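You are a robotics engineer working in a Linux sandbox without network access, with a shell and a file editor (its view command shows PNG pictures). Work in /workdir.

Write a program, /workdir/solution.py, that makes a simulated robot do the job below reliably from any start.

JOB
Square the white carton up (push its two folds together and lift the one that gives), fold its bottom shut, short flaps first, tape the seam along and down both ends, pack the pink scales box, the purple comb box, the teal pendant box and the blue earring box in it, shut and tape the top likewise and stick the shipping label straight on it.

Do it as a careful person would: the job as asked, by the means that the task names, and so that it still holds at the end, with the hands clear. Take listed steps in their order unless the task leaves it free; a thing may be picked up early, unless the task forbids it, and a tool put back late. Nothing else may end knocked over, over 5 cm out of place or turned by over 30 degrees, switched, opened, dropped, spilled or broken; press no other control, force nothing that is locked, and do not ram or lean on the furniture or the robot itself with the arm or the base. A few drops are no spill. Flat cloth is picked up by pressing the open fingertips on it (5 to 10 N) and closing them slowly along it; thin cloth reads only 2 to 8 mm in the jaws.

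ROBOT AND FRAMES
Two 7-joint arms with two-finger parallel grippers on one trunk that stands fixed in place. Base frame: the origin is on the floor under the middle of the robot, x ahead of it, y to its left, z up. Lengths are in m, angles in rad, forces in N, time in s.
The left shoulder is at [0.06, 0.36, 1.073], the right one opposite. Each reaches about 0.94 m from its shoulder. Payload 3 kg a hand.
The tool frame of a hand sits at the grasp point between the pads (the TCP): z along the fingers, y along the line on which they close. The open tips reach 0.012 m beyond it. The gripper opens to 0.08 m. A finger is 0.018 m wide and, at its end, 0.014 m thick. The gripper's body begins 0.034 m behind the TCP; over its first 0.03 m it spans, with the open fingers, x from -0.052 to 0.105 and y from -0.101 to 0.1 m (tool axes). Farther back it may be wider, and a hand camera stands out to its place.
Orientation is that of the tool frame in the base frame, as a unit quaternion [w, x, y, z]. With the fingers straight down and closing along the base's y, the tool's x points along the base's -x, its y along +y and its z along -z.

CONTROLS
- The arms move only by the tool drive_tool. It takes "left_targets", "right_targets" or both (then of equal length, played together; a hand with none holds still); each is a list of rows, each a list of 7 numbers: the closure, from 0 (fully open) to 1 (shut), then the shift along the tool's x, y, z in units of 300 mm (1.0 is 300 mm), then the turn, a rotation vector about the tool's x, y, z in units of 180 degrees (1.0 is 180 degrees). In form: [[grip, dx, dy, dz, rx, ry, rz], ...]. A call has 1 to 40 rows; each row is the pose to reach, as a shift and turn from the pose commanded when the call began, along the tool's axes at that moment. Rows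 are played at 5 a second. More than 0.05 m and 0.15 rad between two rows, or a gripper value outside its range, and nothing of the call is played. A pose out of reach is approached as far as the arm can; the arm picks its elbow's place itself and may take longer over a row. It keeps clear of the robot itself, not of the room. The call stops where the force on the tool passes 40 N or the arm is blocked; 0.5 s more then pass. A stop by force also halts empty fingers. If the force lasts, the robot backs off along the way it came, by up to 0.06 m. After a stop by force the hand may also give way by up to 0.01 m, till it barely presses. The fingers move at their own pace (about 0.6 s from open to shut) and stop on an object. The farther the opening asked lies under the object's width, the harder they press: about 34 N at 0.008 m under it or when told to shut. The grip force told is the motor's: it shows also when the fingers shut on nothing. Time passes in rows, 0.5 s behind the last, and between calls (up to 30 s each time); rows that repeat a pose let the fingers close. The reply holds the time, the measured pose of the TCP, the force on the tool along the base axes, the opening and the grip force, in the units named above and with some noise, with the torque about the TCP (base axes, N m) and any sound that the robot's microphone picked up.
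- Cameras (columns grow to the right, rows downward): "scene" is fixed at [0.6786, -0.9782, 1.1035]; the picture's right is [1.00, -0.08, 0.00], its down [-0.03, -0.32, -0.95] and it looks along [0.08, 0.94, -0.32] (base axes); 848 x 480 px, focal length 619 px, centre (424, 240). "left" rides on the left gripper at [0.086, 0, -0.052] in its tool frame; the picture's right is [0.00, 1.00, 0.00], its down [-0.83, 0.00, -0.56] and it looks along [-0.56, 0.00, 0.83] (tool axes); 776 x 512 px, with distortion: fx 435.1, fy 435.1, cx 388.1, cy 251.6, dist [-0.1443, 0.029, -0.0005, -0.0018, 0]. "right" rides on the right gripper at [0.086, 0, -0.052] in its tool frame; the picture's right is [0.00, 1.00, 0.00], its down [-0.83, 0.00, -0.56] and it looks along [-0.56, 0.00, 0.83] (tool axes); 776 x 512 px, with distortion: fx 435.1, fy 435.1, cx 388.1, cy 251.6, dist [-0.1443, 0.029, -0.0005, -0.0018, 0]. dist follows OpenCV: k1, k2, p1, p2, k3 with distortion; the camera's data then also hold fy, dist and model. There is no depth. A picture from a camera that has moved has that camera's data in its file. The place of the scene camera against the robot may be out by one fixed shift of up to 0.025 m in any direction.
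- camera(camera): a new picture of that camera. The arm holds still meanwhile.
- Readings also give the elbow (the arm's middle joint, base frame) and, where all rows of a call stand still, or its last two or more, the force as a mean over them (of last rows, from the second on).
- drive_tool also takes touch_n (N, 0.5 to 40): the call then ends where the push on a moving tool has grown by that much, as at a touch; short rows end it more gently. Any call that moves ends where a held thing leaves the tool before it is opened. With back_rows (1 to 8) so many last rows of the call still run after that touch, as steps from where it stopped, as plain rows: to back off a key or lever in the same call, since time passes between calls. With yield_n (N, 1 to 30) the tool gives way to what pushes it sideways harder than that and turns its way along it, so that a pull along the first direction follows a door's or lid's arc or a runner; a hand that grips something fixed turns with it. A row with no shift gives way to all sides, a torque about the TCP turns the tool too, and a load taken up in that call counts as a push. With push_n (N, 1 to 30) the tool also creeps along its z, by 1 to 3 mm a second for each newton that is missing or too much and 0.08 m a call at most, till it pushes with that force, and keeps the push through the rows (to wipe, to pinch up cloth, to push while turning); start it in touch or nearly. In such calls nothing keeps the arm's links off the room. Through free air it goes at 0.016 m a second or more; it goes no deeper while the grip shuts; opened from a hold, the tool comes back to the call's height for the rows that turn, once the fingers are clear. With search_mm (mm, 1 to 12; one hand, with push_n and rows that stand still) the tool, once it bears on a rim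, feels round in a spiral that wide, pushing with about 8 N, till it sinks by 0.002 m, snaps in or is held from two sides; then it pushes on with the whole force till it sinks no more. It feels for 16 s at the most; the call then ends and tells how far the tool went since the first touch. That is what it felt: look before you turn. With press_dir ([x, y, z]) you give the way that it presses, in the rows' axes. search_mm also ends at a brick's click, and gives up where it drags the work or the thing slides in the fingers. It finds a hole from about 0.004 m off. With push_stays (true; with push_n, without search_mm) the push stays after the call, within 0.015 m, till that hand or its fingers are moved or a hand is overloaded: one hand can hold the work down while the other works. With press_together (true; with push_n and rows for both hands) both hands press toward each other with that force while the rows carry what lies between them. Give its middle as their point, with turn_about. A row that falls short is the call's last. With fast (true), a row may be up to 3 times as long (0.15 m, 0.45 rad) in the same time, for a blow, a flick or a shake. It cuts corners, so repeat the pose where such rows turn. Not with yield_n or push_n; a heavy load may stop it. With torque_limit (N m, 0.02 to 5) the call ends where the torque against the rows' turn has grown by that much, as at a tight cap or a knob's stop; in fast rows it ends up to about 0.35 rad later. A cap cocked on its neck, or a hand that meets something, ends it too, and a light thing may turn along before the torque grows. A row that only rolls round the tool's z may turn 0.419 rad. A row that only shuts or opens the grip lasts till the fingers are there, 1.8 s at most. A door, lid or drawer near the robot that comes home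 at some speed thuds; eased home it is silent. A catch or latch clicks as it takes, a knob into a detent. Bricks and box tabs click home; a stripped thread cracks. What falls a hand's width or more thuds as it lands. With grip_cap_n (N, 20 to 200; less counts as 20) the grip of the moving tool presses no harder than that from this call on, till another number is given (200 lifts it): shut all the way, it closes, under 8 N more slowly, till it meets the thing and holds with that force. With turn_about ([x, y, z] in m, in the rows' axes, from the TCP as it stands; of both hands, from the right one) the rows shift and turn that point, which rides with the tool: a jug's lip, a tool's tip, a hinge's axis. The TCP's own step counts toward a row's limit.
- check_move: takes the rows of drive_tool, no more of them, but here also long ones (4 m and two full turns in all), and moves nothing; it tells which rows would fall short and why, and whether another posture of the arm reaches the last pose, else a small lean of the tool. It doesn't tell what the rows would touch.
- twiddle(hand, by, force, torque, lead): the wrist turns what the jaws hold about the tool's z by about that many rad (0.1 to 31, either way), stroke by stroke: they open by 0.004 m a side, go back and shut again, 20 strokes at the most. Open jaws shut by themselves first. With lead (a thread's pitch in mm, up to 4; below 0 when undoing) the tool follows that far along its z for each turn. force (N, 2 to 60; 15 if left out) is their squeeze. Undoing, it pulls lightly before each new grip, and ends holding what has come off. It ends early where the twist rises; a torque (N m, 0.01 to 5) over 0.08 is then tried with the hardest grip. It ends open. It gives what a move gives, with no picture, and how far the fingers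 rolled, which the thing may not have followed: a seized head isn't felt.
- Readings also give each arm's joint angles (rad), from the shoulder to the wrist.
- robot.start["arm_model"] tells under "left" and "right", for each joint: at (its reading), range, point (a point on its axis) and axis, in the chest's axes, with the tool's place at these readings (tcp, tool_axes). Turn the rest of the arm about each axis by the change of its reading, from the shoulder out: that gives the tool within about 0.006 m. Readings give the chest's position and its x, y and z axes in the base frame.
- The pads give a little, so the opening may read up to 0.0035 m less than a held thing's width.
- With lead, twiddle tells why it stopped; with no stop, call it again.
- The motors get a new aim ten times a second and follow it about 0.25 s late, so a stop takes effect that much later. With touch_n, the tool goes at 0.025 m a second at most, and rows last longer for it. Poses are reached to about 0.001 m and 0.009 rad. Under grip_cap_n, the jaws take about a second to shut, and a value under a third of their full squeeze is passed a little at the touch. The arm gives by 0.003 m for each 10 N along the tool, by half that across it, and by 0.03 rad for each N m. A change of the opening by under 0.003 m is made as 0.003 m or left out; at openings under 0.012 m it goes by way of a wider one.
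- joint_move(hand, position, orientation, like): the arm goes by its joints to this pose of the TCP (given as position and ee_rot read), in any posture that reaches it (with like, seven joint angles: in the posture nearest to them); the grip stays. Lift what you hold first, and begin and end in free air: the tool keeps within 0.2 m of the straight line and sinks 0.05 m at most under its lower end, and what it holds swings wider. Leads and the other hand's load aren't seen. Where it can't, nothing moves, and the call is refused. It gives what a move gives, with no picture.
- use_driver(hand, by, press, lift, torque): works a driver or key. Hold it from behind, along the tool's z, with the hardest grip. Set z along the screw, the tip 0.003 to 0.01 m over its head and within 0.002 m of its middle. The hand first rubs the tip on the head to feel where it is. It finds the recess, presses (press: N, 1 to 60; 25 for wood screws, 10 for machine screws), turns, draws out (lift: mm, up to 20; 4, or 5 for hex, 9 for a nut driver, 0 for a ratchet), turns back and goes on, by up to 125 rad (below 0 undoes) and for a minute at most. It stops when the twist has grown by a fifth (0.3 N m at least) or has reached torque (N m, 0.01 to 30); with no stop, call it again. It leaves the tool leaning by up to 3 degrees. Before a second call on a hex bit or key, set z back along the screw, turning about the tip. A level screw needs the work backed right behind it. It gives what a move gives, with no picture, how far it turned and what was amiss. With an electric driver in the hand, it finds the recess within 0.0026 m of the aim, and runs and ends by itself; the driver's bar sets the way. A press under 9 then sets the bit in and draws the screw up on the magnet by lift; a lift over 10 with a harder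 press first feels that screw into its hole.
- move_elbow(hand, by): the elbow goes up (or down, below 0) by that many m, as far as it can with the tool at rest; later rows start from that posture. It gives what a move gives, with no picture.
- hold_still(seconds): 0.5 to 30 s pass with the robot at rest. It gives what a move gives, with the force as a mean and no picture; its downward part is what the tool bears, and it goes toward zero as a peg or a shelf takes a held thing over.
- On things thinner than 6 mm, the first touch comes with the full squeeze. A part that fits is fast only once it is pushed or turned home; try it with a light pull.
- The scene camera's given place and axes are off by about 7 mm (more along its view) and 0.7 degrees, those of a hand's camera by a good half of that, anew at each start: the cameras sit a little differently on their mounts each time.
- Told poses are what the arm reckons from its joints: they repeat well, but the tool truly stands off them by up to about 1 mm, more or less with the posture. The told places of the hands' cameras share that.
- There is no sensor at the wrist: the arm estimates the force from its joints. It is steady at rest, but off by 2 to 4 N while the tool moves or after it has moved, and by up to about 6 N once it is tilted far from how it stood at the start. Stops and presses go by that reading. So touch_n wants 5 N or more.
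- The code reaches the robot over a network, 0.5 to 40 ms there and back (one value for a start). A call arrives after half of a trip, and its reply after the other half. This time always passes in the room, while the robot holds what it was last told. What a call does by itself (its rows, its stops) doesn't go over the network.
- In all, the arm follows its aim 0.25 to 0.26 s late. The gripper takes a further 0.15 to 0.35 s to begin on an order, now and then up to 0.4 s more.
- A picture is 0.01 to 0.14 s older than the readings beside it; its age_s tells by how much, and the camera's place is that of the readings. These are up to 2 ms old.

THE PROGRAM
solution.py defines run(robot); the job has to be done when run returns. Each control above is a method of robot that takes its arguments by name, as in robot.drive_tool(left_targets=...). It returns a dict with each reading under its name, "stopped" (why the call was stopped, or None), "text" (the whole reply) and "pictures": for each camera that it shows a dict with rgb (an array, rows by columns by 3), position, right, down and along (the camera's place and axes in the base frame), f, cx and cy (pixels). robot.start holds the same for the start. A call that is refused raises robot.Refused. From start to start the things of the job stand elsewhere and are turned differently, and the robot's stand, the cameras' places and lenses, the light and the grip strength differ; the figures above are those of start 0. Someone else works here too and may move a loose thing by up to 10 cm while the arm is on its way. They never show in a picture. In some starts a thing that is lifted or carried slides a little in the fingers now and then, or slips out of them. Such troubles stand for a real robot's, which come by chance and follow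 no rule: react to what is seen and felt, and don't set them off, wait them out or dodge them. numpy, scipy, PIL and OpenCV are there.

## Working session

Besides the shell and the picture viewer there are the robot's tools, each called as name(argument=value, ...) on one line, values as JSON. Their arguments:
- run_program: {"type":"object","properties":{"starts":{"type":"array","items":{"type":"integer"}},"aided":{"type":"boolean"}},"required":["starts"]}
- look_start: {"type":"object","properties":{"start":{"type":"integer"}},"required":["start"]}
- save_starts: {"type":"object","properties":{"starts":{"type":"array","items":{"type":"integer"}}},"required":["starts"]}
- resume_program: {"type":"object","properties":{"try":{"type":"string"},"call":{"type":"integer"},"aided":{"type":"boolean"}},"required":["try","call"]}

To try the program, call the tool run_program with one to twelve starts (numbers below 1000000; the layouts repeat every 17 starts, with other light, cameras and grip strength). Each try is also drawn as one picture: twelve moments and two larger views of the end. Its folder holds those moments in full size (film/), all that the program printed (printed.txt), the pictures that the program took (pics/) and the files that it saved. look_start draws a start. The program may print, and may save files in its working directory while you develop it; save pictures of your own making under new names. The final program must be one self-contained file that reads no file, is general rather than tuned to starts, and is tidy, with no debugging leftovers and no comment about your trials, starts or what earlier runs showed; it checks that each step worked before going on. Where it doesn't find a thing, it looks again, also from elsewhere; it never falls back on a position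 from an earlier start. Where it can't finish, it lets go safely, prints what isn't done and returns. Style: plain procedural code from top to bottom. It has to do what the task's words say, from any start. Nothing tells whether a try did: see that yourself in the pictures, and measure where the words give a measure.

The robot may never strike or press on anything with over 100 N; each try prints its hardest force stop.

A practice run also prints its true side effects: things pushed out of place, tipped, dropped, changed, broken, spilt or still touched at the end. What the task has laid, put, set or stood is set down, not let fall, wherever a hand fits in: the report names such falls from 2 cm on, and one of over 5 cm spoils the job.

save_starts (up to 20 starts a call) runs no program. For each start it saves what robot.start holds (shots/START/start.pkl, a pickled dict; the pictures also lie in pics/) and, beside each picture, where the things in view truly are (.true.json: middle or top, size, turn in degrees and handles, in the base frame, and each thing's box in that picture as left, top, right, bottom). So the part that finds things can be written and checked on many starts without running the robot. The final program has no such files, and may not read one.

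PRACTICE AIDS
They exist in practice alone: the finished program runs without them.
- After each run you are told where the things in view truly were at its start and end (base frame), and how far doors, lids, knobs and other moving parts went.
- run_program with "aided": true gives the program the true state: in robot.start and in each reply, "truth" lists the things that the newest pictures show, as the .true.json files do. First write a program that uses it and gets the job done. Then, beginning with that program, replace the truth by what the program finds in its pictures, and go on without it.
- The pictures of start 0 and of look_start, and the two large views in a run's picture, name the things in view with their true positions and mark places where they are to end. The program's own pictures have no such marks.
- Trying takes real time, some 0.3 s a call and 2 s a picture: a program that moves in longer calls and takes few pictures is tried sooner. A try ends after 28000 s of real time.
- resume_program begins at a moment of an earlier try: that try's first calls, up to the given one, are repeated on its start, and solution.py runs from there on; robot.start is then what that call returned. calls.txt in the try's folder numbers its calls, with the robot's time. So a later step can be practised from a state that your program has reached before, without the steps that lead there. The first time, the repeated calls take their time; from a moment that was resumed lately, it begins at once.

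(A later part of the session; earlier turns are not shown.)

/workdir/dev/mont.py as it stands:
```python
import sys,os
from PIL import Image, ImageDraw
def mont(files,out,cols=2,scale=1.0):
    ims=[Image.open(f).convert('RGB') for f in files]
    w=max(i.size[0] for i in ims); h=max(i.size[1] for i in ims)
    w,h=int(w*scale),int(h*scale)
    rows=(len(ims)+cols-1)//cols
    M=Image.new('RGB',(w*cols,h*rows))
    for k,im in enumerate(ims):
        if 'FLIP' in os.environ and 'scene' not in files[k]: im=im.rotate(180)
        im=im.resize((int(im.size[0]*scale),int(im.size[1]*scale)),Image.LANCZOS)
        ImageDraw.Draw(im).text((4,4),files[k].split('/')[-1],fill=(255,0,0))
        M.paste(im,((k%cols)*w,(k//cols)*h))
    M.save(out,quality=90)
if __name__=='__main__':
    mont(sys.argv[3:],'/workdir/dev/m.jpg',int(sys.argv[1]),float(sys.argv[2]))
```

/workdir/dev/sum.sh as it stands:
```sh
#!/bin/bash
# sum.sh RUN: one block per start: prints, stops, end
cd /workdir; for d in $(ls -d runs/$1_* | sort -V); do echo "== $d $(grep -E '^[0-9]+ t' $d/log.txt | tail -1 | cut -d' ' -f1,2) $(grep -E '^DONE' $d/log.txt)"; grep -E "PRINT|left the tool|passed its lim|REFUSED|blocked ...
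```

run_program(starts=[37,42,43,44,45,46,47,48], aided=true)

```text
start 37: the program ran to its end; ended at 1041 s after 496 calls; force stops 0; side effects: none; picture: runs/086_start37/film.png
truly, at the start (base frame, m): white carton middle [0.704, -0.068, 0.742], turned -77.0 degrees; pink scales box middle [0.656, 0.133, 0.756], turned 73.0 degrees; white carton inside top [0.66, -0.078, 0.828], turned -77.0 degrees; purple comb box middle [0.778, 0.173, 0.752], turned -70.0 degrees; teal pendant box middle [0.65, 0.256, 0.754], turned -80.0 degrees; blue earring box middle [0.846, 0.347, 0.755], turned -12.0 degrees; shipping label middle [0.893, 0.134, 0.815], turned -108.0 degrees; white carton back bottom flap middle [0.65, -0.254, 0.752], turned to 0.0 degrees (shut 90.0, open 0.0); white carton front bottom flap middle [0.612, -0.089, 0.742], turned to 0.0 degrees (shut 90.0, open 0.0); white carton right bottom flap middle [0.662, -0.288, 0.745], turned to -0.0 degrees (shut 90.0, open 0.0); white carton left bottom flap middle [0.608, -0.054, 0.749], turned to 0.0 degrees (shut 90.0, open 0.0); white carton left wall middle [0.696, -0.034, 0.749], turned to 2.0 degrees (shut 90.0, open 0.0); white carton back wall middle [0.742, -0.233, 0.752], turned to 178.0 degrees (shut 90.0, open 0.0); white carton right wall middle [0.75, -0.268, 0.745], turned to 2.0 degrees (shut 90.0, open 0.0); white carton left top flap middle [0.783, -0.013, 0.749], turned to 0.0 degrees (shut 90.0, open 0.0); label feeder middle [0.918, 0.125, 0.777], turned -108.0 degrees
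truly, at the end (base frame, m): white carton middle [0.64, -0.051, 0.792], turned 2.0 degrees; shipping label middle [0.643, -0.095, 0.845], turned -88.0 degrees; white carton back top flap middle [0.639, -0.182, 0.843], turned to 89.7 degrees (shut 90.0, open 0.0); white carton back wall middle [0.641, -0.225, 0.792], turned to 88.2 degrees (shut 90.0, open 0.0); white carton front top flap middle [0.642, -0.095, 0.843], turned to 90.0 degrees (shut 90.0, open 0.0); white carton left top flap middle [0.562, -0.142, 0.837], turned to 92.3 degrees (shut 90.0, open 0.0); teal tape gun middle [0.832, -0.458, 0.769], turned 9.0 degrees; white carton right top flap middle [0.719, -0.134, 0.837], turned to 92.5 degrees (shut 90.0, open 0.0); white carton left wall middle [0.519, -0.143, 0.792], turned to 91.8 degrees (shut 90.0, open 0.0)
truly, parts that move: white carton back bottom flap turns from 90 (shut) to 0 (open) degrees: 0 at the start, 0 to 90.2 on the way, 90 at the end; white carton front bottom flap turns from 90 (shut) to 0 (open) degrees: 0 at the start, 0 to 90.3 on the way, 90 at the end; white carton right bottom flap turns from 90 (shut) to 0 (open) degrees: -0 at the start, -0 to 155.6 on the way, 89.9 at the end; white carton left bottom flap turns from 90 (shut) to 0 (open) degrees: 0 at the start, 0 to 160.8 on the way, 89.9 at the end; white carton left wall turns from 90 (shut) to 0 (open) degrees: 2 at the start, 2 to 135 on the way, 91.8 at the end; white carton back wall turns from 90 (shut) to 0 (open) degrees: 178 at the start, 45 to 178 on the way, 88.2 at the end; white carton right wall turns from 90 (shut) to 0 (open) degrees: 2 at the start, 2 to 135 on the way, 91.8 at the end; white carton left top flap turns from 90 (shut) to 0 (open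) degrees: 0 at the start, 0 to 159 on the way, 92.3 at the end

start 42: the program ran to its end; ended at 1043 s after 481 calls; force stops 0; side effects: none; picture: runs/086_start42/film.png
truly, at the start (base frame, m): white carton middle [0.718, -0.184, 0.742], turned -95.0 degrees; pink scales box middle [0.653, 0.148, 0.756], turned -100.0 degrees; white carton inside top [0.673, -0.18, 0.828], turned -95.0 degrees; purple comb box middle [0.625, 0.032, 0.752], turned 15.0 degrees; teal pendant box middle [0.729, 0.29, 0.754], turned 44.0 degrees; blue earring box middle [0.768, 0.16, 0.755], turned -94.0 degrees; shipping label middle [0.75, 0.044, 0.815], turned -97.0 degrees; white carton front bottom flap middle [0.624, -0.175, 0.742], turned to 0.0 degrees (shut 90.0, open 0.0); white carton back bottom flap middle [0.609, -0.345, 0.752], turned to 0.0 degrees (shut 90.0, open 0.0); white carton left bottom flap middle [0.631, -0.141, 0.749], turned to 0.0 degrees (shut 90.0, open 0.0); white carton right bottom flap middle [0.61, -0.38, 0.745], turned to -0.0 degrees (shut 90.0, open 0.0); label feeder middle [0.775, 0.041, 0.777], turned -97.0 degrees; white carton back wall middle [0.703, -0.353, 0.752], turned to 178.0 degrees (shut 90.0, open 0.0); white carton left wall middle [0.721, -0.149, 0.749], turned to 2.0 degrees (shut 90.0, open 0.0); white carton right wall middle [0.7, -0.388, 0.745], turned to 2.0 degrees (shut 90.0, open 0.0); white carton left top flap middle [0.81, -0.157, 0.749], turned to 0.0 degrees (shut 90.0, open 0.0)
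truly, at the end (base frame, m): white carton middle [0.64, -0.051, 0.793], turned 1.0 degrees; shipping label middle [0.643, -0.096, 0.846], turned -89.0 degrees; white carton back top flap middle [0.639, -0.182, 0.844], turned to 89.0 degrees (shut 90.0, open 0.0); white carton back wall middle [0.64, -0.224, 0.792], turned to 89.1 degrees (shut 90.0, open 0.0); teal tape gun middle [0.776, -0.593, 0.769], turned 24.0 degrees; white carton front top flap middle [0.641, -0.094, 0.844], turned to 89.6 degrees (shut 90.0, open 0.0); label feeder middle [0.775, 0.041, 0.777], turned -97.0 degrees; white carton left top flap middle [0.561, -0.14, 0.838], turned to 91.9 degrees (shut 90.0, open 0.0); white carton right top flap middle [0.719, -0.136, 0.838], turned to 91.9 degrees (shut 90.0, open 0.0); white carton left wall middle [0.518, -0.14, 0.793], turned to 90.9 degrees (shut 90.0, open 0.0)
truly, parts that move: white carton front bottom flap turns from 90 (shut) to 0 (open) degrees: 0 at the start, -0.8 to 89.7 on the way, 89.7 at the end; white carton back bottom flap turns from 90 (shut) to 0 (open) degrees: 0 at the start, -0.9 to 90.3 on the way, 89.7 at the end; white carton left bottom flap turns from 90 (shut) to 0 (open) degrees: 0 at the start, 0 to 159.8 on the way, 89.7 at the end; white carton right bottom flap turns from 90 (shut) to 0 (open) degrees: -0 at the start, -0 to 151.6 on the way, 89.7 at the end; white carton back wall turns from 90 (shut) to 0 (open) degrees: 178 at the start, 45.1 to 178 on the way, 89.1 at the end; white carton left wall turns from 90 (shut) to 0 (open) degrees: 2 at the start, 2 to 134.9 on the way, 90.9 at the end; white carton right wall turns from 90 (shut) to 0 (open) degrees: 2 at the start, 2 to 134.9 on the way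, 90.9 at the end; white carton left top flap turns from 90 (shut) to 0 (open) degrees: 0 at the start, 0 to 158.1 on the way, 91.9 at the end

start 43: the program ran to its end; ended at 708 s after 362 calls; force stops 0; side effects: none; picture: runs/086_start43/film.png
truly, at the start (base frame, m): white carton middle [0.725, -0.065, 0.742], turned -90.0 degrees; pink scales box middle [0.586, 0.123, 0.756], turned 176.0 degrees; white carton inside top [0.68, -0.065, 0.828], turned -90.0 degrees; purple comb box middle [0.718, 0.169, 0.752], turned 80.0 degrees; teal pendant box middle [0.59, 0.364, 0.754], turned -85.0 degrees; blue earring box middle [0.723, 0.354, 0.755], turned 147.0 degrees; shipping label middle [0.83, 0.17, 0.815], turned -90.0 degrees; white carton front bottom flap middle [0.631, -0.065, 0.742], turned to 0.0 degrees (shut 90.0, open 0.0); white carton back bottom flap middle [0.631, -0.235, 0.752], turned to 0.0 degrees (shut 90.0, open 0.0); white carton left bottom flap middle [0.635, -0.03, 0.749], turned to 0.0 degrees (shut 90.0, open 0.0); white carton back wall middle [0.725, -0.235, 0.752], turned to 178.0 degrees (shut 90.0, open 0.0); white carton left wall middle [0.725, -0.03, 0.749], turned to 2.0 degrees (shut 90.0, open 0.0); white carton right bottom flap middle [0.635, -0.27, 0.745], turned to -0.0 degrees (shut 90.0, open 0.0); white carton right wall middle [0.725, -0.27, 0.745], turned to 2.0 degrees (shut 90.0, open 0.0); label feeder middle [0.856, 0.17, 0.777], turned -90.0 degrees; white carton front top flap middle [0.819, -0.065, 0.742], turned to 0.0 degrees (shut 90.0, open 0.0)
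truly, at the end (base frame, m): white carton middle [0.646, -0.05, 0.796], turned 1.0 degrees; blue earring box middle [0.723, 0.354, 0.755], turned 147.0 degrees; shipping label middle [0.83, 0.17, 0.815], turned -90.0 degrees; label feeder middle [0.856, 0.17, 0.777], turned -90.0 degrees; white carton back top flap middle [0.643, -0.225, 0.886], turned to 0.7 degrees (shut 90.0, open 0.0); teal tape gun middle [0.735, -0.474, 0.769], turned 2.0 degrees; white carton back wall middle [0.643, -0.224, 0.792], turned to 88.1 degrees (shut 90.0, open 0.0); white carton left top flap middle [0.523, -0.141, 0.884], turned to 0.5 degrees (shut 90.0, open 0.0); white carton front top flap middle [0.646, -0.052, 0.889], turned to 0.4 degrees (shut 90.0, open 0.0); white carton right top flap middle [0.766, -0.137, 0.884], turned to 0.0 degrees (shut 90.0, open 0.0); white carton left wall middle [0.523, -0.139, 0.794], turned to 91.9 degrees (shut 90.0, open 0.0)
truly, parts that move: white carton front bottom flap turns from 90 (shut) to 0 (open) degrees: 0 at the start, 0 to 89.3 on the way, 89.1 at the end; white carton back bottom flap turns from 90 (shut) to 0 (open) degrees: 0 at the start, 0 to 90.4 on the way, 89 at the end; white carton left bottom flap turns from 90 (shut) to 0 (open) degrees: 0 at the start, 0 to 160.9 on the way, 89.7 at the end; white carton back wall turns from 90 (shut) to 0 (open) degrees: 178 at the start, 45.1 to 178 on the way, 88.1 at the end; white carton left wall turns from 90 (shut) to 0 (open) degrees: 2 at the start, 2 to 134.9 on the way, 91.9 at the end; white carton right bottom flap turns from 90 (shut) to 0 (open) degrees: -0 at the start, -0 to 155.9 on the way, 89.7 at the end; white carton right wall turns from 90 (shut) to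 0 (open) degrees: 2 at the start, 2 to 134.9 on the way, 91.9 at the end; white carton front top flap turns from 90 (shut) to 0 (open) degrees: 0 at the start, -1.1 to 1 on the way, 0.4 at the end
TROUBLE pack the boxes the blue box could not be grasped

start 44: the program ran to its end; ended at 141 s after 66 calls; force stops 1, the hardest at 48 N; side effects: parcel left is still touched; picture: runs/086_start44/film.png
truly, at the start (base frame, m): white carton middle [0.725, -0.201, 0.742], turned -94.0 degrees; pink scales box middle [0.605, 0.047, 0.756], turned -87.0 degrees; white carton inside top [0.681, -0.198, 0.828], turned -94.0 degrees; purple comb box middle [0.713, 0.068, 0.752], turned 89.0 degrees; teal pendant box middle [0.66, 0.181, 0.754], turned -173.0 degrees; blue earring box middle [0.76, 0.23, 0.755], turned 73.0 degrees; shipping label middle [0.83, 0.07, 0.815], turned -90.0 degrees; white carton front bottom flap middle [0.631, -0.195, 0.742], turned to 0.0 degrees (shut 90.0, open 0.0); white carton left bottom flap middle [0.638, -0.16, 0.749], turned to 0.0 degrees (shut 90.0, open 0.0); white carton back bottom flap middle [0.62, -0.364, 0.752], turned to 0.0 degrees (shut 90.0, open 0.0); white carton left wall middle [0.727, -0.166, 0.749], turned to 2.0 degrees (shut 90.0, open 0.0); white carton right bottom flap middle [0.622, -0.4, 0.745], turned to -0.0 degrees (shut 90.0, open 0.0); white carton back wall middle [0.714, -0.37, 0.752], turned to 178.0 degrees (shut 90.0, open 0.0); white carton right wall middle [0.712, -0.406, 0.745], turned to 2.0 degrees (shut 90.0, open 0.0); white carton left top flap middle [0.817, -0.172, 0.749], turned to 0.0 degrees (shut 90.0, open 0.0); white carton front top flap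 middle [0.819, -0.207, 0.742], turned to 0.0 degrees (shut 90.0, open 0.0)
truly, at the end (base frame, m): white carton middle [0.645, -0.123, 0.861], turned -90.0 degrees; pink scales box middle [0.605, 0.047, 0.756], turned -87.0 degrees; teal pendant box middle [0.66, 0.181, 0.754], turned -173.0 degrees; white carton back wall middle [0.644, -0.297, 0.862], turned to 100.3 degrees (shut 90.0, open 0.0); white carton left wall middle [0.644, -0.189, 0.982], turned to 79.7 degrees (shut 90.0, open 0.0); white carton front top flap middle [0.739, -0.124, 0.861], turned to 0.1 degrees (shut 90.0, open 0.0); white carton back top flap middle [0.738, -0.298, 0.862], turned to 0.0 degrees (shut 90.0, open 0.0); white carton front bottom flap middle [0.551, -0.123, 0.861], turned to 0.1 degrees (shut 90.0, open 0.0); white carton left top flap middle [0.734, -0.189, 0.982], turned to 0.1 degrees (shut 90.0, open 0.0); white carton back bottom flap middle [0.55, -0.297, 0.862], turned to 0.0 degrees (shut 90.0, open 0.0); white carton left bottom flap middle [0.554, -0.188, 0.982], turned to 0.1 degrees (shut 90.0, open 0.0); white carton right wall middle [0.644, -0.232, 0.742], turned to 79.7 degrees (shut 90.0, open 0.0); white carton right bottom flap middle [0.554, -0.231, 0.742], turned to 0.1 degrees (shut 90.0, open 0.0); teal tape gun middle [0.733, -0.576, 0.769], turned 2.0 degrees
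truly, parts that move: white carton front bottom flap turns from 90 (shut) to 0 (open) degrees: 0 at the start, 0 to 0.1 on the way, 0.1 at the end; white carton left bottom flap turns from 90 (shut) to 0 (open) degrees: 0 at the start, 0 to 0.1 on the way, 0.1 at the end; white carton back bottom flap turns from 90 (shut) to 0 (open) degrees: 0 at the start, 0 to 0 on the way, 0 at the end; white carton left wall turns from 90 (shut) to 0 (open) degrees: 2 at the start, 2 to 132.4 on the way, 79.7 at the end; white carton right bottom flap turns from 90 (shut) to 0 (open) degrees: -0 at the start, -0 to 0.1 on the way, 0.1 at the end; white carton back wall turns from 90 (shut) to 0 (open) degrees: 178 at the start, 47.6 to 178 on the way, 100.3 at the end; white carton right wall turns from 90 (shut) to 0 (open) degrees: 2 at the start, 2 to 132.4 on the way, 79.7 at the end; white carton left top flap turns from 90 (shut) to 0 (open) degrees: 0 at the start, 0 to 0.1 on the way, 0.1 at the end
TROUBLE square the carton up the arm stopped: stopped in row 18 (left hand): the force on the tool passed its limit at 48 N (the readings are from after the stop); the commanded pose is now the measured one

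start 45: the program ran to its end; ended at 840 s after 404 calls; force stops 0; side effects: parcel earring was dropped, not set down; picture: runs/086_start45/film.png
truly, at the start (base frame, m): white carton middle [0.712, -0.223, 0.742], turned -78.0 degrees; pink scales box middle [0.608, 0.025, 0.756], turned 180.0 degrees; white carton inside top [0.668, -0.232, 0.828], turned -78.0 degrees; purple comb box middle [0.762, 0.02, 0.752], turned 103.0 degrees; teal pendant box middle [0.609, 0.192, 0.754], turned 171.0 degrees; blue earring box middle [0.723, 0.165, 0.755], turned 167.0 degrees; shipping label middle [0.875, 0.052, 0.815], turned -106.0 degrees; white carton back bottom flap middle [0.654, -0.408, 0.752], turned to 0.0 degrees (shut 90.0, open 0.0); white carton front bottom flap middle [0.62, -0.242, 0.742], turned to 0.0 degrees (shut 90.0, open 0.0); white carton right bottom flap middle [0.665, -0.442, 0.745], turned to -0.0 degrees (shut 90.0, open 0.0); white carton left bottom flap middle [0.616, -0.206, 0.749], turned to 0.0 degrees (shut 90.0, open 0.0); white carton back wall middle [0.746, -0.389, 0.752], turned to 178.0 degrees (shut 90.0, open 0.0); white carton left wall middle [0.705, -0.188, 0.749], turned to 2.0 degrees (shut 90.0, open 0.0); white carton back top flap middle [0.838, -0.37, 0.752], turned to 0.0 degrees (shut 90.0, open 0.0); white carton front top flap middle [0.804, -0.204, 0.742], turned to 0.0 degrees (shut 90.0, open 0.0); white carton left top flap middle [0.793, -0.17, 0.749], turned to 0.0 degrees (shut 90.0, open 0.0)
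truly, at the end (base frame, m): white carton middle [0.645, -0.051, 0.796], turned 0.0 degrees; pink scales box middle [0.633, -0.141, 0.763], turned -89.0 degrees; purple comb box middle [0.642, -0.142, 0.79], turned -90.0 degrees; blue earring box middle [0.623, 0.093, 0.755], turned 144.0 degrees; shipping label middle [0.875, 0.052, 0.815], turned -106.0 degrees; white carton front top flap middle [0.645, -0.054, 0.89], turned to 0.5 degrees (shut 90.0, open 0.0); white carton left top flap middle [0.522, -0.141, 0.884], turned to 0.8 degrees (shut 90.0, open 0.0); white carton right top flap middle [0.765, -0.139, 0.884], turned to 0.1 degrees (shut 90.0, open 0.0); white carton left wall middle [0.522, -0.139, 0.794], turned to 91.0 degrees (shut 90.0, open 0.0); white carton back top flap middle [0.642, -0.226, 0.886], turned to 0.5 degrees (shut 90.0, open 0.0); white carton left bottom flap middle [0.565, -0.138, 0.747], turned to 89.7 degrees (shut 90.0, open 0.0); white carton right wall middle [0.765, -0.138, 0.794], turned to 91.0 degrees (shut 90.0, open 0.0); white carton back bottom flap middle [0.642, -0.181, 0.742], turned to 88.8 degrees (shut 90.0, open 0.0); label feeder middle [0.9, 0.045, 0.777], turned -106.0 degrees; white carton back wall middle [0.642, -0.225, 0.792], turned to 89.0 degrees (shut 90.0, open 0.0); teal tape gun middle [0.723, -0.616, 0.769], turned -12.0 degrees
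truly, parts that move: white carton back bottom flap turns from 90 (shut) to 0 (open) degrees: 0 at the start, 0 to 89.1 on the way, 88.8 at the end; white carton front bottom flap turns from 90 (shut) to 0 (open) degrees: 0 at the start, 0 to 89 on the way, 88.9 at the end; white carton right bottom flap turns from 90 (shut) to 0 (open) degrees: -0 at the start, -0 to 152.7 on the way, 89.7 at the end; white carton left bottom flap turns from 90 (shut) to 0 (open) degrees: 0 at the start, 0 to 163.3 on the way, 89.7 at the end; white carton back wall turns from 90 (shut) to 0 (open) degrees: 178 at the start, 45.1 to 178 on the way, 89 at the end; white carton left wall turns from 90 (shut) to 0 (open) degrees: 2 at the start, 2 to 134.9 on the way, 91 at the end; white carton back top flap turns from 90 (shut) to 0 (open) degrees: 0 at the start, -0.1 to 0.7 on the way, 0.5 at the end; white carton front top flap turns from 90 (shut) to 0 (open) degrees: 0 at the start, 0 to 1.2 on the way, 0.5 at the end
TROUBLE pack the boxes the blue box could not be grasped

start 46: the program ran to its end; ended at 1080 s after 509 calls; force stops 0; side effects: none; picture: runs/086_start46/film.png
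truly, at the start (base frame, m): white carton middle [0.69, -0.183, 0.742], turned -94.0 degrees; pink scales box middle [0.607, 0.029, 0.756], turned -99.0 degrees; white carton inside top [0.646, -0.18, 0.828], turned -94.0 degrees; purple comb box middle [0.71, 0.062, 0.752], turned -99.0 degrees; teal pendant box middle [0.794, 0.213, 0.754], turned -6.0 degrees; blue earring box middle [0.64, 0.204, 0.755], turned -99.0 degrees; shipping label middle [0.852, 0.05, 0.815], turned -98.0 degrees; white carton front bottom flap middle [0.596, -0.176, 0.742], turned to 0.0 degrees (shut 90.0, open 0.0); white carton back bottom flap middle [0.584, -0.345, 0.752], turned to 0.0 degrees (shut 90.0, open 0.0); white carton left bottom flap middle [0.603, -0.141, 0.749], turned to 0.0 degrees (shut 90.0, open 0.0); white carton right bottom flap middle [0.585, -0.381, 0.745], turned to -0.0 degrees (shut 90.0, open 0.0); white carton left wall middle [0.693, -0.148, 0.749], turned to 2.0 degrees (shut 90.0, open 0.0); white carton back wall middle [0.677, -0.352, 0.752], turned to 178.0 degrees (shut 90.0, open 0.0); white carton right wall middle [0.675, -0.388, 0.745], turned to 2.0 degrees (shut 90.0, open 0.0); label feeder middle [0.878, 0.046, 0.777], turned -98.0 degrees; white carton left top flap middle [0.782, -0.155, 0.749], turned to 0.0 degrees (shut 90.0, open 0.0)
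truly, at the end (base frame, m): white carton middle [0.639, -0.051, 0.792], turned 0.0 degrees; shipping label middle [0.645, -0.094, 0.846], turned -90.0 degrees; white carton back top flap middle [0.637, -0.182, 0.843], turned to 89.8 degrees (shut 90.0, open 0.0); white carton back wall middle [0.637, -0.225, 0.792], turned to 89.2 degrees (shut 90.0, open 0.0); white carton front top flap middle [0.639, -0.095, 0.843], turned to 90.0 degrees (shut 90.0, open 0.0); white carton left top flap middle [0.559, -0.139, 0.838], turned to 91.4 degrees (shut 90.0, open 0.0); teal tape gun middle [0.823, -0.568, 0.769], turned -4.0 degrees; white carton right top flap middle [0.717, -0.137, 0.838], turned to 91.7 degrees (shut 90.0, open 0.0)
truly, parts that move: white carton front bottom flap turns from 90 (shut) to 0 (open) degrees: 0 at the start, 0 to 90.2 on the way, 90 at the end; white carton back bottom flap turns from 90 (shut) to 0 (open) degrees: 0 at the start, 0 to 90.3 on the way, 90 at the end; white carton left bottom flap turns from 90 (shut) to 0 (open) degrees: 0 at the start, 0 to 159.3 on the way, 89.7 at the end; white carton right bottom flap turns from 90 (shut) to 0 (open) degrees: -0 at the start, -0 to 153.8 on the way, 89.9 at the end; white carton left wall turns from 90 (shut) to 0 (open) degrees: 2 at the start, 2 to 134.9 on the way, 90.8 at the end; white carton back wall turns from 90 (shut) to 0 (open) degrees: 178 at the start, 45.1 to 178 on the way, 89.2 at the end; white carton right wall turns from 90 (shut) to 0 (open) degrees: 2 at the start, 2 to 134.9 on the way, 90.8 at the end; white carton left top flap turns from 90 (shut) to 0 (open) degrees: 0 at the start, 0 to 157.3 on the way, 91.4 at the end

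start 47: the program ran to its end; ended at 694 s after 353 calls; force stops 0; side effects: none; picture: runs/086_start47/film.png
truly, at the start (base frame, m): white carton middle [0.725, -0.165, 0.742], turned -90.0 degrees; pink scales box middle [0.59, 0.014, 0.756], turned 118.0 degrees; white carton inside top [0.68, -0.165, 0.828], turned -90.0 degrees; purple comb box middle [0.746, 0.038, 0.752], turned 99.0 degrees; teal pendant box middle [0.628, 0.268, 0.754], turned -136.0 degrees; blue earring box middle [0.609, 0.157, 0.755], turned -46.0 degrees; shipping label middle [0.83, 0.07, 0.815], turned -90.0 degrees; white carton back bottom flap middle [0.631, -0.335, 0.752], turned to 0.0 degrees (shut 90.0, open 0.0); white carton front bottom flap middle [0.631, -0.165, 0.742], turned to 0.0 degrees (shut 90.0, open 0.0); white carton left bottom flap middle [0.635, -0.13, 0.749], turned to 0.0 degrees (shut 90.0, open 0.0); white carton right bottom flap middle [0.635, -0.37, 0.745], turned to -0.0 degrees (shut 90.0, open 0.0); white carton back wall middle [0.725, -0.335, 0.752], turned to 178.0 degrees (shut 90.0, open 0.0); white carton left wall middle [0.725, -0.13, 0.749], turned to 2.0 degrees (shut 90.0, open 0.0); white carton right wall middle [0.725, -0.37, 0.745], turned to 2.0 degrees (shut 90.0, open 0.0); white carton back top flap middle [0.819, -0.335, 0.752], turned to 0.0 degrees (shut 90.0, open 0.0); white carton front top flap middle [0.819, -0.165, 0.742], turned to 0.0 degrees (shut 90.0, open 0.0)
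truly, at the end (base frame, m): white carton middle [0.623, -0.043, 0.876], turned -171.0 degrees; pink scales box middle [0.609, 0.07, 0.756], turned 142.0 degrees; white carton inside top [0.636, -0.129, 0.921], turned -171.0 degrees; purple comb box middle [0.746, 0.038, 0.752], turned 99.0 degrees; teal pendant box middle [0.628, 0.268, 0.754], turned -136.0 degrees; blue earring box middle [0.609, 0.157, 0.755], turned -46.0 degrees; shipping label middle [0.83, 0.07, 0.815], turned -90.0 degrees; white carton front bottom flap middle [0.63, -0.086, 0.927], turned to 90.2 degrees (shut 90.0, open 0.0); white carton right bottom flap middle [0.561, -0.139, 0.923], turned to 89.9 degrees (shut 90.0, open 0.0); white carton left bottom flap middle [0.717, -0.118, 0.922], turned to 92.3 degrees (shut 90.0, open 0.0); white carton front top flap middle [0.623, -0.044, 0.783], turned to 0.2 degrees (shut 90.0, open 0.0); white carton right wall middle [0.519, -0.148, 0.876], turned to 91.9 degrees (shut 90.0, open 0.0); white carton back bottom flap middle [0.649, -0.171, 0.927], turned to 89.9 degrees (shut 90.0, open 0.0); white carton left wall middle [0.76, -0.11, 0.876], turned to 91.9 degrees (shut 90.0, open 0.0); label feeder middle [0.856, 0.07, 0.777], turned -90.0 degrees
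truly, parts that move: white carton back bottom flap turns from 90 (shut) to 0 (open) degrees: 0 at the start, 0 to 90.1 on the way, 89.9 at the end; white carton front bottom flap turns from 90 (shut) to 0 (open) degrees: 0 at the start, 0 to 90.3 on the way, 90.2 at the end; white carton left bottom flap turns from 90 (shut) to 0 (open) degrees: 0 at the start, 0 to 158.5 on the way, 92.3 at the end; white carton right bottom flap turns from 90 (shut) to 0 (open) degrees: -0 at the start, -0 to 153.5 on the way, 89.9 at the end; white carton back wall turns from 90 (shut) to 0 (open) degrees: 178 at the start, 45.5 to 178 on the way, 88.1 at the end; white carton left wall turns from 90 (shut) to 0 (open) degrees: 2 at the start, 2 to 134.5 on the way, 91.9 at the end; white carton right wall turns from 90 (shut) to 0 (open) degrees: 2 at the start, 2 to 134.5 on the way, 91.9 at the end; white carton back top flap turns from 90 (shut) to 0 (open) degrees: 0 at the start, 0 to 1 on the way, 1 at the end
Laying the gun down, because a held thing slipped out of the fingers.
Laying the gun down, because a held thing slipped out of the fingers.
The tape gun is not back yet, because the gun is not to be seen.
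The tape gun is not back yet, because the gun is not to be seen.
The tape gun is not back yet, because the gun is not to be seen.
The tape gun is not back yet, because the gun is not to be seen.
The tape gun is not back yet, because the gun is not to be seen.
The tape gun is not back yet, because the gun is not to be seen.
TROUBLE tape the bottom the tape gun could not be laid back

start 48: the program ran to its end; ended at 1029 s after 494 calls; force stops 0; side effects: none; picture: runs/086_start48/film.png
truly, at the start (base frame, m): white carton middle [0.725, -0.165, 0.742], turned -90.0 degrees; pink scales box middle [0.593, 0.165, 0.756], turned -169.0 degrees; white carton inside top [0.68, -0.165, 0.828], turned -90.0 degrees; purple comb box middle [0.666, 0.041, 0.752], turned 9.0 degrees; teal pendant box middle [0.797, 0.194, 0.754], turned 30.0 degrees; blue earring box middle [0.71, 0.233, 0.755], turned 7.0 degrees; shipping label middle [0.83, 0.07, 0.815], turned -90.0 degrees; white carton back bottom flap middle [0.631, -0.335, 0.752], turned to 0.0 degrees (shut 90.0, open 0.0); white carton front bottom flap middle [0.631, -0.165, 0.742], turned to 0.0 degrees (shut 90.0, open 0.0); white carton right bottom flap middle [0.635, -0.37, 0.745], turned to -0.0 degrees (shut 90.0, open 0.0); white carton back wall middle [0.725, -0.335, 0.752], turned to 178.0 degrees (shut 90.0, open 0.0); white carton left bottom flap middle [0.635, -0.13, 0.749], turned to 0.0 degrees (shut 90.0, open 0.0); white carton right wall middle [0.725, -0.371, 0.745], turned to 2.0 degrees (shut 90.0, open 0.0); white carton left wall middle [0.725, -0.13, 0.749], turned to 2.0 degrees (shut 90.0, open 0.0); label feeder middle [0.856, 0.07, 0.777], turned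 -90.0 degrees; white carton back top flap middle [0.819, -0.335, 0.752], turned to 0.0 degrees (shut 90.0, open 0.0)
truly, at the end (base frame, m): white carton middle [0.641, -0.051, 0.792], turned 1.0 degrees; shipping label middle [0.641, -0.091, 0.845], turned -88.0 degrees; teal tape gun middle [0.758, -0.575, 0.769], turned 1.0 degrees; white carton back top flap middle [0.639, -0.181, 0.843], turned to 90.1 degrees (shut 90.0, open 0.0); white carton back wall middle [0.64, -0.224, 0.792], turned to 88.2 degrees (shut 90.0, open 0.0); white carton front top flap middle [0.643, -0.094, 0.843], turned to 90.3 degrees (shut 90.0, open 0.0); white carton left top flap middle [0.562, -0.141, 0.837], turned to 92.3 degrees (shut 90.0, open 0.0); label feeder middle [0.856, 0.07, 0.777], turned -90.0 degrees; white carton right top flap middle [0.719, -0.134, 0.839], turned to 90.7 degrees (shut 90.0, open 0.0); white carton left wall middle [0.519, -0.141, 0.792], turned to 91.8 degrees (shut 90.0, open 0.0)
truly, parts that move: white carton back bottom flap turns from 90 (shut) to 0 (open) degrees: 0 at the start, 0 to 90 on the way, 90 at the end; white carton front bottom flap turns from 90 (shut) to 0 (open) degrees: 0 at the start, 0 to 90 on the way, 90 at the end; white carton right bottom flap turns from 90 (shut) to 0 (open) degrees: -0 at the start, -0 to 154.4 on the way, 89.7 at the end; white carton back wall turns from 90 (shut) to 0 (open) degrees: 178 at the start, 45.4 to 178 on the way, 88.2 at the end; white carton left bottom flap turns from 90 (shut) to 0 (open) degrees: 0 at the start, 0 to 159.5 on the way, 89.7 at the end; white carton right wall turns from 90 (shut) to 0 (open) degrees: 2 at the start, 2 to 134.6 on the way, 91.8 at the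 end; white carton left wall turns from 90 (shut) to 0 (open) degrees: 2 at the start, 2 to 134.6 on the way, 91.8 at the end; white carton back top flap turns from 90 (shut) to 0 (open) degrees: 0 at the start, 0 to 90.2 on the way, 90.1 at the end
```

```bash
cd /workdir; dev/sum.sh 086; grep -n "STEP" runs/086_start43/log.txt; grep -v "pic v" runs/086_start43/log.txt | tail -75 | cut -c1-200
```

```text
== runs/086_start37 495 t1041 DONE real 1111
== runs/086_start42 480 t1043 DONE real 1064
== runs/086_start43 358 t708 
      1 PRINT TROUBLE pack the boxes the blue box could not be grasped
== runs/086_start44 63 t141 
      1 63 t141 square_up/carry_carton:854 stops so far: 1, the hardest at 48 N stopped in row 18 (left hand): the force on the tool passed its limit at 48 N (the readings are fr
      1 TROUBLE the arm stopped: stopped in row 18 (left hand): the force on the tool passed its limit at 48 N (the readings are from after the stop)
      1 PRINT TROUBLE square the carton up the arm stopped: stopped in row 18 (left hand): the force on the tool passed its limit at 48 N (the readings are from after the stop)
== runs/086_start45 400 t840 
      1 332 t693 stow_box/travel:198 heard: thud stopped in row 8 (left hand): the held thing left the tool
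      1 PRINT TROUBLE pack the boxes the blue box could not be grasped
== runs/086_start46 508 t1080 DONE real 1128
== runs/086_start47 349 t693 
      1 206 t446 tape_seam/bring_gun:1032 stopped in row 26 (right hand): the held thing left the tool
      1 PRINT Laying the gun down, because a held thing slipped out of the fingers.
      1 263 t567 tape_seam/bring_gun:1032 stopped in row 15 (right hand): the held thing left the tool
      1 PRINT Laying the gun down, because a held thing slipped out of the fingers.
      6 PRINT The tape gun is not back yet, because the gun is not to be seen.
      1 PRINT TROUBLE tape the bottom the tape gun could not be laid back
== runs/086_start48 493 t1029 DONE real 1087
1:#### STEP 0 find the things at call 0 t0 real 0
13:#### STEP 1 square the carton up at call 6 t5 real 33
93:#### STEP 2 fold the bottom shut at call 58 t130 real 146
123:#### STEP 3 tape the bottom at call 77 t174 real 179
331:#### STEP 4 turn the carton over at call 195 t411 real 463
395:#### STEP 5 pack the boxes at call 229 t472 real 525
     = teal[.644 -.171 .826] y-89.0 t0
292 t608 pack_boxes/stow_box:676 l[644, -164, 820] F[0, 0, 0] T-0.19 w49.0 e11,112 TOUCH
     = C[.646 -.05 .795] y1.0 t91 Bb=89 lw=92; pink[.636 -.136 .763] y-89.0 t4; teal[.643 -.171 .817] y-89.0 t1
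293 t609 stow_box/grip:169 l[644, -164, 820] F[-1, 0, -1] T-0.20 w62.0 e11,112
     = C[.646 -.05 .796] y1.0 t91 Bb=89 lw=92; pink[.636 -.137 .763] y-89.0 t4; teal[.643 -.172 .815] y-89.0 t4
294 t611 pack_boxes/stow_box:678 l[644, -164, 959] F[0, 1, 0] T0.09 w62.0 e13,118
295 t612 in_carton/travel:198 l[644, -136, 979] F[0, 0, -1] T-0.16 w62.0 e13,121
     = C[.646 -.05 .796] y1.0 t91 Bb=89 fb=89 lb=90 lw=92 rb=90; purple[.643 -.135 .79] y-90.0 t4
297 t616 locate/travel:198 l[704, 355, 980] F[0, 0, 0] T-0.11 w62.0 e23,130
     = C[.646 -.05 .796] y1.0 t91 lw=92
   see blue True 0.68 [0.7258 0.3578] -123.5 err [3 4 0] -0 0.2s
299 t617 pick_box/grip:169 l[704, 355, 981] F[-1, 0, 0] T-0.15 w66.0 e23,130
300 t621 hover/travel:198 l[722, 351, 802] F[-1, 0, 0] T-0.07 w66.0 e19,119
   see blue True 0.98 [0.722  0.3551] 148.3 err [-1  1  0] 1 0.3s
302 t623 pick_box/hover:605 l[722, 351, 981] F[-1, 0, -2] T-0.08 w66.0 e20,127
303 t625 locate/travel:198 l[703, 354, 980] F[0, 0, -1] T-0.11 w66.0 e23,130
   see blue True 0.68 [0.7249 0.3584] 55.8 err [2 4 0] -1 0.2s
305 t626 pick_box/grip:169 l[703, 354, 980] F[0, 0, -1] T-0.10 w66.0 e23,130
306 t630 hover/travel:198 l[722, 352, 802] F[-1, 0, -2] T-0.24 w66.0 e19,119
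307 t631 travel/settle:177 l[720, 352, 801] F[0, 0, -1] T-0.14 w66.0 e19,119
   see blue True 0.99 [0.7234 0.354 ] -33.0 err [0 0 0] 0 0.3s
309 t632 pick_box/hover:605 l[720, 351, 980] F[-1, 0, -1] T-0.17 w66.0 e21,127
310 t635 locate/travel:198 l[704, 354, 981] F[0, 0, 1] T-0.09 w66.0 e23,130
   see blue True 0.68 [0.7258 0.3577] -123.8 err [3 4 0] -1 0.2s
312 t636 pick_box/grip:169 l[704, 354, 981] F[0, 0, 1] T-0.09 w66.0 e23,130
313 t640 hover/travel:198 l[722, 351, 801] F[0, 1, 1] T-0.05 w66.0 e19,119
   see blue True 0.99 [0.7232 0.3542] -33.0 err [0 0 0] 0 0.3s
315 t642 pick_box/hover:605 l[722, 351, 980] F[-1, 0, -1] T-0.21 w66.0 e21,127
316 t644 locate/travel:198 l[703, 354, 980] F[1, 0, -1] T0.11 w66.0 e23,130
   see blue True 0.67 [0.7247 0.3583] -123.8 err [2 4 0] -1 0.2s
318 t645 pick_box/grip:169 l[703, 354, 980] F[1, 0, -1] T0.10 w66.0 e23,130
319 t649 hover/travel:198 l[720, 352, 800] F[-1, 0, 0] T-0.01 w66.0 e19,119
   see blue True 0.99 [0.7232 0.3543] -33.0 err [0 0 0] 0 0.3s
321 t650 pick_box/hover:605 l[720, 352, 980] F[-1, 0, 0] T-0.24 w66.0 e20,127
322 t653 locate/travel:198 l[704, 354, 980] F[0, 0, -1] T-0.16 w66.0 e23,130
   see blue True 0.67 [0.725  0.3581] 56.7 err [2 4 0] -0 0.2s
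324 t654 pick_box/grip:169 l[704, 354, 980] F[0, 0, -1] T-0.15 w66.0 e23,130
325 t658 hover/travel:198 l[721, 351, 801] F[-1, 0, -2] T-0.05 w66.0 e19,119
   see blue True 0.99 [0.7236 0.3549] -33.7 err [1 1 0] -1 0.3s
327 t660 pick_box/hover:605 l[720, 352, 980] F[0, 0, 0] T-0.10 w66.0 e20,127
328 t662 locate/travel:198 l[704, 355, 980] F[-1, 0, -1] T-0.24 w66.0 e23,130
   see blue True 0.67 [0.726  0.3575] -123.7 err [3 3 0] -1 0.2s
330 t663 pick_box/grip:169 l[704, 355, 980] F[-1, 0, -1] T-0.24 w66.0 e23,130
331 t667 hover/travel:198 l[722, 350, 801] F[-1, 0, -1] T-0.11 w66.0 e19,119
   see blue True 0.99 [0.7233 0.3542] -33.1 err [0 0 0] -0 0.3s
333 t669 pick_box/hover:605 l[722, 351, 980] F[0, 0, -2] T-0.17 w66.0 e20,127
334 t672 locate/travel:198 l[704, 354, 980] F[0, 0, -1] T-0.09 w66.0 e23,130
   see blue True 0.66 [0.7264 0.3574] -123.6 err [3 3 0] -1 0.2s
336 t672 pick_box/grip:169 l[704, 354, 980] F[0, 0, -1] T-0.10 w66.0 e23,130
337 t676 hover/travel:198 l[722, 351, 801] F[-1, 0, 0] T-0.22 w66.0 e19,119
   see blue True 0.99 [0.7215 0.3551] 148.3 err [-2  1  0] 1 0.3s
339 t678 pick_box/hover:605 l[722, 352, 980] F[-1, 0, -1] T-0.24 w66.0 e20,126
340 t680 locate/travel:198 l[702, 355, 980] F[0, 1, 0] T-0.25 w66.0 e23,130
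   see blue True 0.64 [0.7263 0.3573] -123.2 err [3 3 0] -0 0.2s
342 t682 pick_box/grip:169 l[702, 355, 980] F[0, 1, 0] T-0.22 w66.0 e23,130
343 t685 hover/travel:198 l[722, 350, 801] F[-1, 0, 0] T-0.05 w66.0 e19,119
   see blue True 0.99 [0.7233 0.3543] -33.0 err [0 0 0] -0 0.3s
345 t687 pick_box/hover:605 l[722, 351, 980] F[0, 2, -1] T-0.06 w66.0 e20,127
346 t690 locate/travel:198 l[703, 354, 980] F[0, 0, -1] T-0.03 w66.0 e23,130
   see blue True 0.65 [0.7263 0.3574] -123.1 err [3 3 0] -0 0.2s
348 t690 pick_box/grip:169 l[703, 354, 980] F[0, 0, -1] T-0.02 w66.0 e23,130
349 t694 hover/travel:198 l[722, 350, 801] F[-1, 0, 0] T-0.10 w66.0 e20,119
   see blue True 1.00 [0.7232 0.354 ] -33.0 err [0 0 0] -0 0.3s
351 t696 pick_box/hover:605 l[722, 350, 980] F[0, -1, -1] T-0.05 w66.0 e20,127
352 t699 locate/travel:198 l[704, 354, 980] F[0, 1, -1] T-0.22 w66.0 e23,130
   see blue True 0.65 [0.7263 0.3573] -123.0 err [3 3 0] -0 0.2s
354 t700 pick_box/grip:169 l[704, 354, 980] F[0, 1, -1] T-0.22 w66.0 e23,130
355 t703 hover/travel:198 l[722, 350, 800] F[0, 0, -1] T0.00 w66.0 e19,119
   see blue True 0.99 [0.7221 0.3552] 148.1 err [-1  1  0] 1 0.3s
357 t705 pick_box/hover:605 l[723, 351, 980] F[-1, 0, 0] T-0.16 w66.0 e20,127
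358 t708 locate/travel:198 l[703, 355, 980] F[0, 0, 0] T-0.04 w66.0 e23,130
   see blue True 0.64 [0.7246 0.3584] -123.6 err [2 4 0] -1 0.2s
TROUBLE the blue box could not be grasped [('pack_boxes', 695), ('pick_box', 657)]
[[0.901, 0.663, -1.068, 1.765, 0.644, 1.115, -0.379], [-0.508, -0.049, 0.274, 2.103, 0.026, 1.087, -0.241]] [[0.257, 0.228, 1.2981], [0.1269, -0.3719, 1.3919]]
PRINT TROUBLE pack the boxes the blue box could not be grasped
```

```bash
cd /workdir; ls runs/086_start43/v*.png | tail -8; python3 dev/mont.py 2 0.8 $(ls runs/086_start43/v*_left_*.png | tail -4 | head -2); grep -v "pic v" runs/086_start45/log.txt | awk '/^32[0-9] /{p=1} p' | head -60 | cut -c1-220
```

```text
runs/086_start43/v064_left_locate.png
runs/086_start43/v065_left_hover.png
runs/086_start43/v066_left_locate.png
runs/086_start43/v067_left_hover.png
runs/086_start43/v068_left_locate.png
runs/086_start43/v069_scene_trouble.png
runs/086_start43/v070_left_trouble.png
runs/086_start43/v071_right_trouble.png
320 t675 pick_box/drag_box:617 l[708, 87, 782] F[2, -2, 0] T0.41 w19.9 e16,119 TOUCH
321 t678 pick_box/drag_box:619 l[708, 108, 782] F[2, -3, 5] T0.46 w19.9 e16,120
     = blue[.707 .107 .755] y168.0 t0
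322 t679 pick_box/drag_box:621 l[708, 108, 829] F[0, -3, 0] T0.11 w19.9 e17,122
     = blue[.706 .107 .755] y168.0 t0
323 t681 locate/travel:198 l[689, 108, 980] F[2, -4, 1] T0.35 w19.9 e19,130
   see blue True 0.74 [0.7045 0.1097] -11.4 err [-1  3  0] 1 0.3s
325 t682 pick_box/grip:169 l[688, 109, 980] F[1, -2, 2] T0.30 w66.3 e19,130
326 t685 hover/travel:198 l[696, 113, 801] F[2, -3, 0] T0.38 w66.3 e17,122
327 t686 travel/settle:177 l[697, 111, 801] F[3, -3, 1] T0.44 w66.3 e17,122
   see blue True 0.95 [0.7078 0.1073] -13.1 err [2 0 0] -1 0.3s
329 t686 pack_boxes/pick_box:650 l[700, 109, 792] F[3, -2, 0] T0.46 w66.3 e17,121
330 t689 pack_boxes/pick_box:651 l[701, 108, 756] F[2, -2, 1] T0.42 w66.3 e16,119
331 t691 pick_box/grip:169 l[700, 109, 757] F[2, -2, 2] T0.42 w49.0 e16,119
332 t693 stow_box/travel:198 l[694, 83, 981] F[0, 0, 1] T0.13 w39.5 e19,129 heard: thud stopped in row 8 (left hand): the held thing left the tool; the commanded pose is now the measured one
333 t694 pack_boxes/grip:169 l[694, 83, 980] F[1, 0, 1] T0.18 w61.6 e19,129
334 t697 in_carton/travel:198 l[642, -140, 980] F[0, -2, 2] T0.06 w61.6 e11,120
     = C[.645 -.051 .796] y0.0 t91 Bb=89 fb=89 lb=90 lw=91 rb=90
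336 t701 locate/travel:198 l[673, 83, 980] F[2, -2, -1] T0.31 w61.6 e19,130
   see blue True 0.85 [ 0.6026 -0.0074] -36.3  0.2s
338 t705 drag_box/grip:169 l[673, 83, 980] F[2, -2, -1] T0.32 w21.7 e19,130
339 t710 hover/travel:198 l[602, -9, 824] F[2, -1, 0] T0.42 w21.7 e20,128
   see blue True 0.80 [ 0.6032 -0.0053] -36.4  0.3s
341 t712 pick_box/drag_box:616 l[603, -8, 794] F[2, 0, 1] T0.33 w21.7 e19,126
342 t714 pick_box/drag_box:617 l[604, -7, 785] F[1, 0, 5] T0.42 w21.5 e19,126 TOUCH
     = C[.645 -.051 .796] y0.0 t91 Bb=89 fb=89 lw=91; blue[.604 -.007 .755] y143.0 t180
343 t718 pick_box/drag_box:619 l[623, 91, 785] F[0, -4, 5] T0.14 w21.7 e23,127
     = blue[.624 .092 .755] y144.0 t180
344 t719 pick_box/drag_box:621 l[622, 93, 831] F[2, -1, 1] T0.31 w21.7 e24,130
     = blue[.623 .093 .755] y144.0 t180
345 t724 locate/travel:198 l[603, 94, 980] F[2, 0, 2] T0.37 w21.7 e24,135
     = C[.645 -.051 .796] y0.0 t91 Bb=89 fb=89 lb=90 lw=91
   see blue True 0.71 [0.628 0.098] -127.0 err [5 5 0] -1 0.2s
347 t726 pick_box/grip:169 l[603, 94, 980] F[2, -1, 2] T0.37 w66.3 e24,135
348 t731 hover/travel:198 l[632, 104, 801] F[2, -3, 0] T0.21 w66.3 e21,127
349 t732 travel/settle:177 l[633, 105, 801] F[2, -3, 0] T0.20 w66.3 e21,127
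     = C[.645 -.051 .796] y0.0 t91 Bb=89 fb=89 lw=91
   see blue True 1.00 [0.6247 0.0929] -35.4 err [2 0 0] 1 0.3s
351 t734 pick_box/hover:605 l[633, 105, 980] F[1, -2, -1] T0.17 w66.3 e26,134
352 t739 locate/travel:198 l[605, 93, 980] F[0, -2, 1] T0.33 w66.3 e24,135
     = C[.645 -.051 .796] y0.0 t91 Bb=89 fb=89 lb=90 lw=91
   see blue True 0.71 [0.6278 0.0984] -126.4 err [5 5 0] -0 0.2s
354 t740 pick_box/grip:169 l[605, 93, 980] F[0, -2, 1] T0.32 w66.3 e24,135
355 t745 hover/travel:198 l[632, 106, 801] F[1, 0, 1] T0.22 w66.3 e21,127
     = C[.645 -.051 .796] y0.0 t91 Bb=89 fb=89 lw=91
   see blue True 1.00 [0.6231 0.0938] 143.8 err [0 1 0] -0 0.3s
357 t747 pick_box/hover:605 l[632, 106, 981] F[0, -1, -1] T0.12 w66.3 e26,134
358 t752 locate/travel:198 l[604, 94, 980] F[1, -1, 1] T0.19 w66.3 e23,135
     = C[.645 -.051 .796] y0.0 t91 Bb=89 fb=89 lb=90 lw=91
   see blue True 0.71 [0.6278 0.0983] 53.5 err [5 5 0] -0 0.3s
360 t753 pick_box/grip:169 l[604, 94, 980] F[1, -1, 1] T0.20 w66.3 e23,135
361 t758 hover/travel:198 l[633, 105, 801] F[0, -1, 0] T0.13 w66.3 e21,127
     = C[.645 -.051 .796] y0.0 t91 Bb=89 fb=89 lw=91
   see blue True 1.00 [0.6244 0.0928] -35.5 err [1 0 0] 1 0.3s
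363 t760 pick_box/hover:605 l[632, 106, 980] F[2, -3, -1] T0.33 w66.3 e26,134
364 t764 locate/travel:198 l[605, 93, 980] F[0, -3, 0] T0.05 w66.3 e23,135
     = C[.645 -.051 .796] y0.0 t91 Bb=89 fb=89 lb=90 lw=91
   see blue True 0.71 [0.6278 0.0985] -126.6 err [5 5 0] -1 0.3s
366 t766 pick_box/grip:169 l[605, 93, 980] F[0, -3, 0] T0.05 w66.3 e23,135
367 t769 hover/travel:198 l[623, 92, 801] F[1, -2, -2] T0.46 w66.3 e15,126
```

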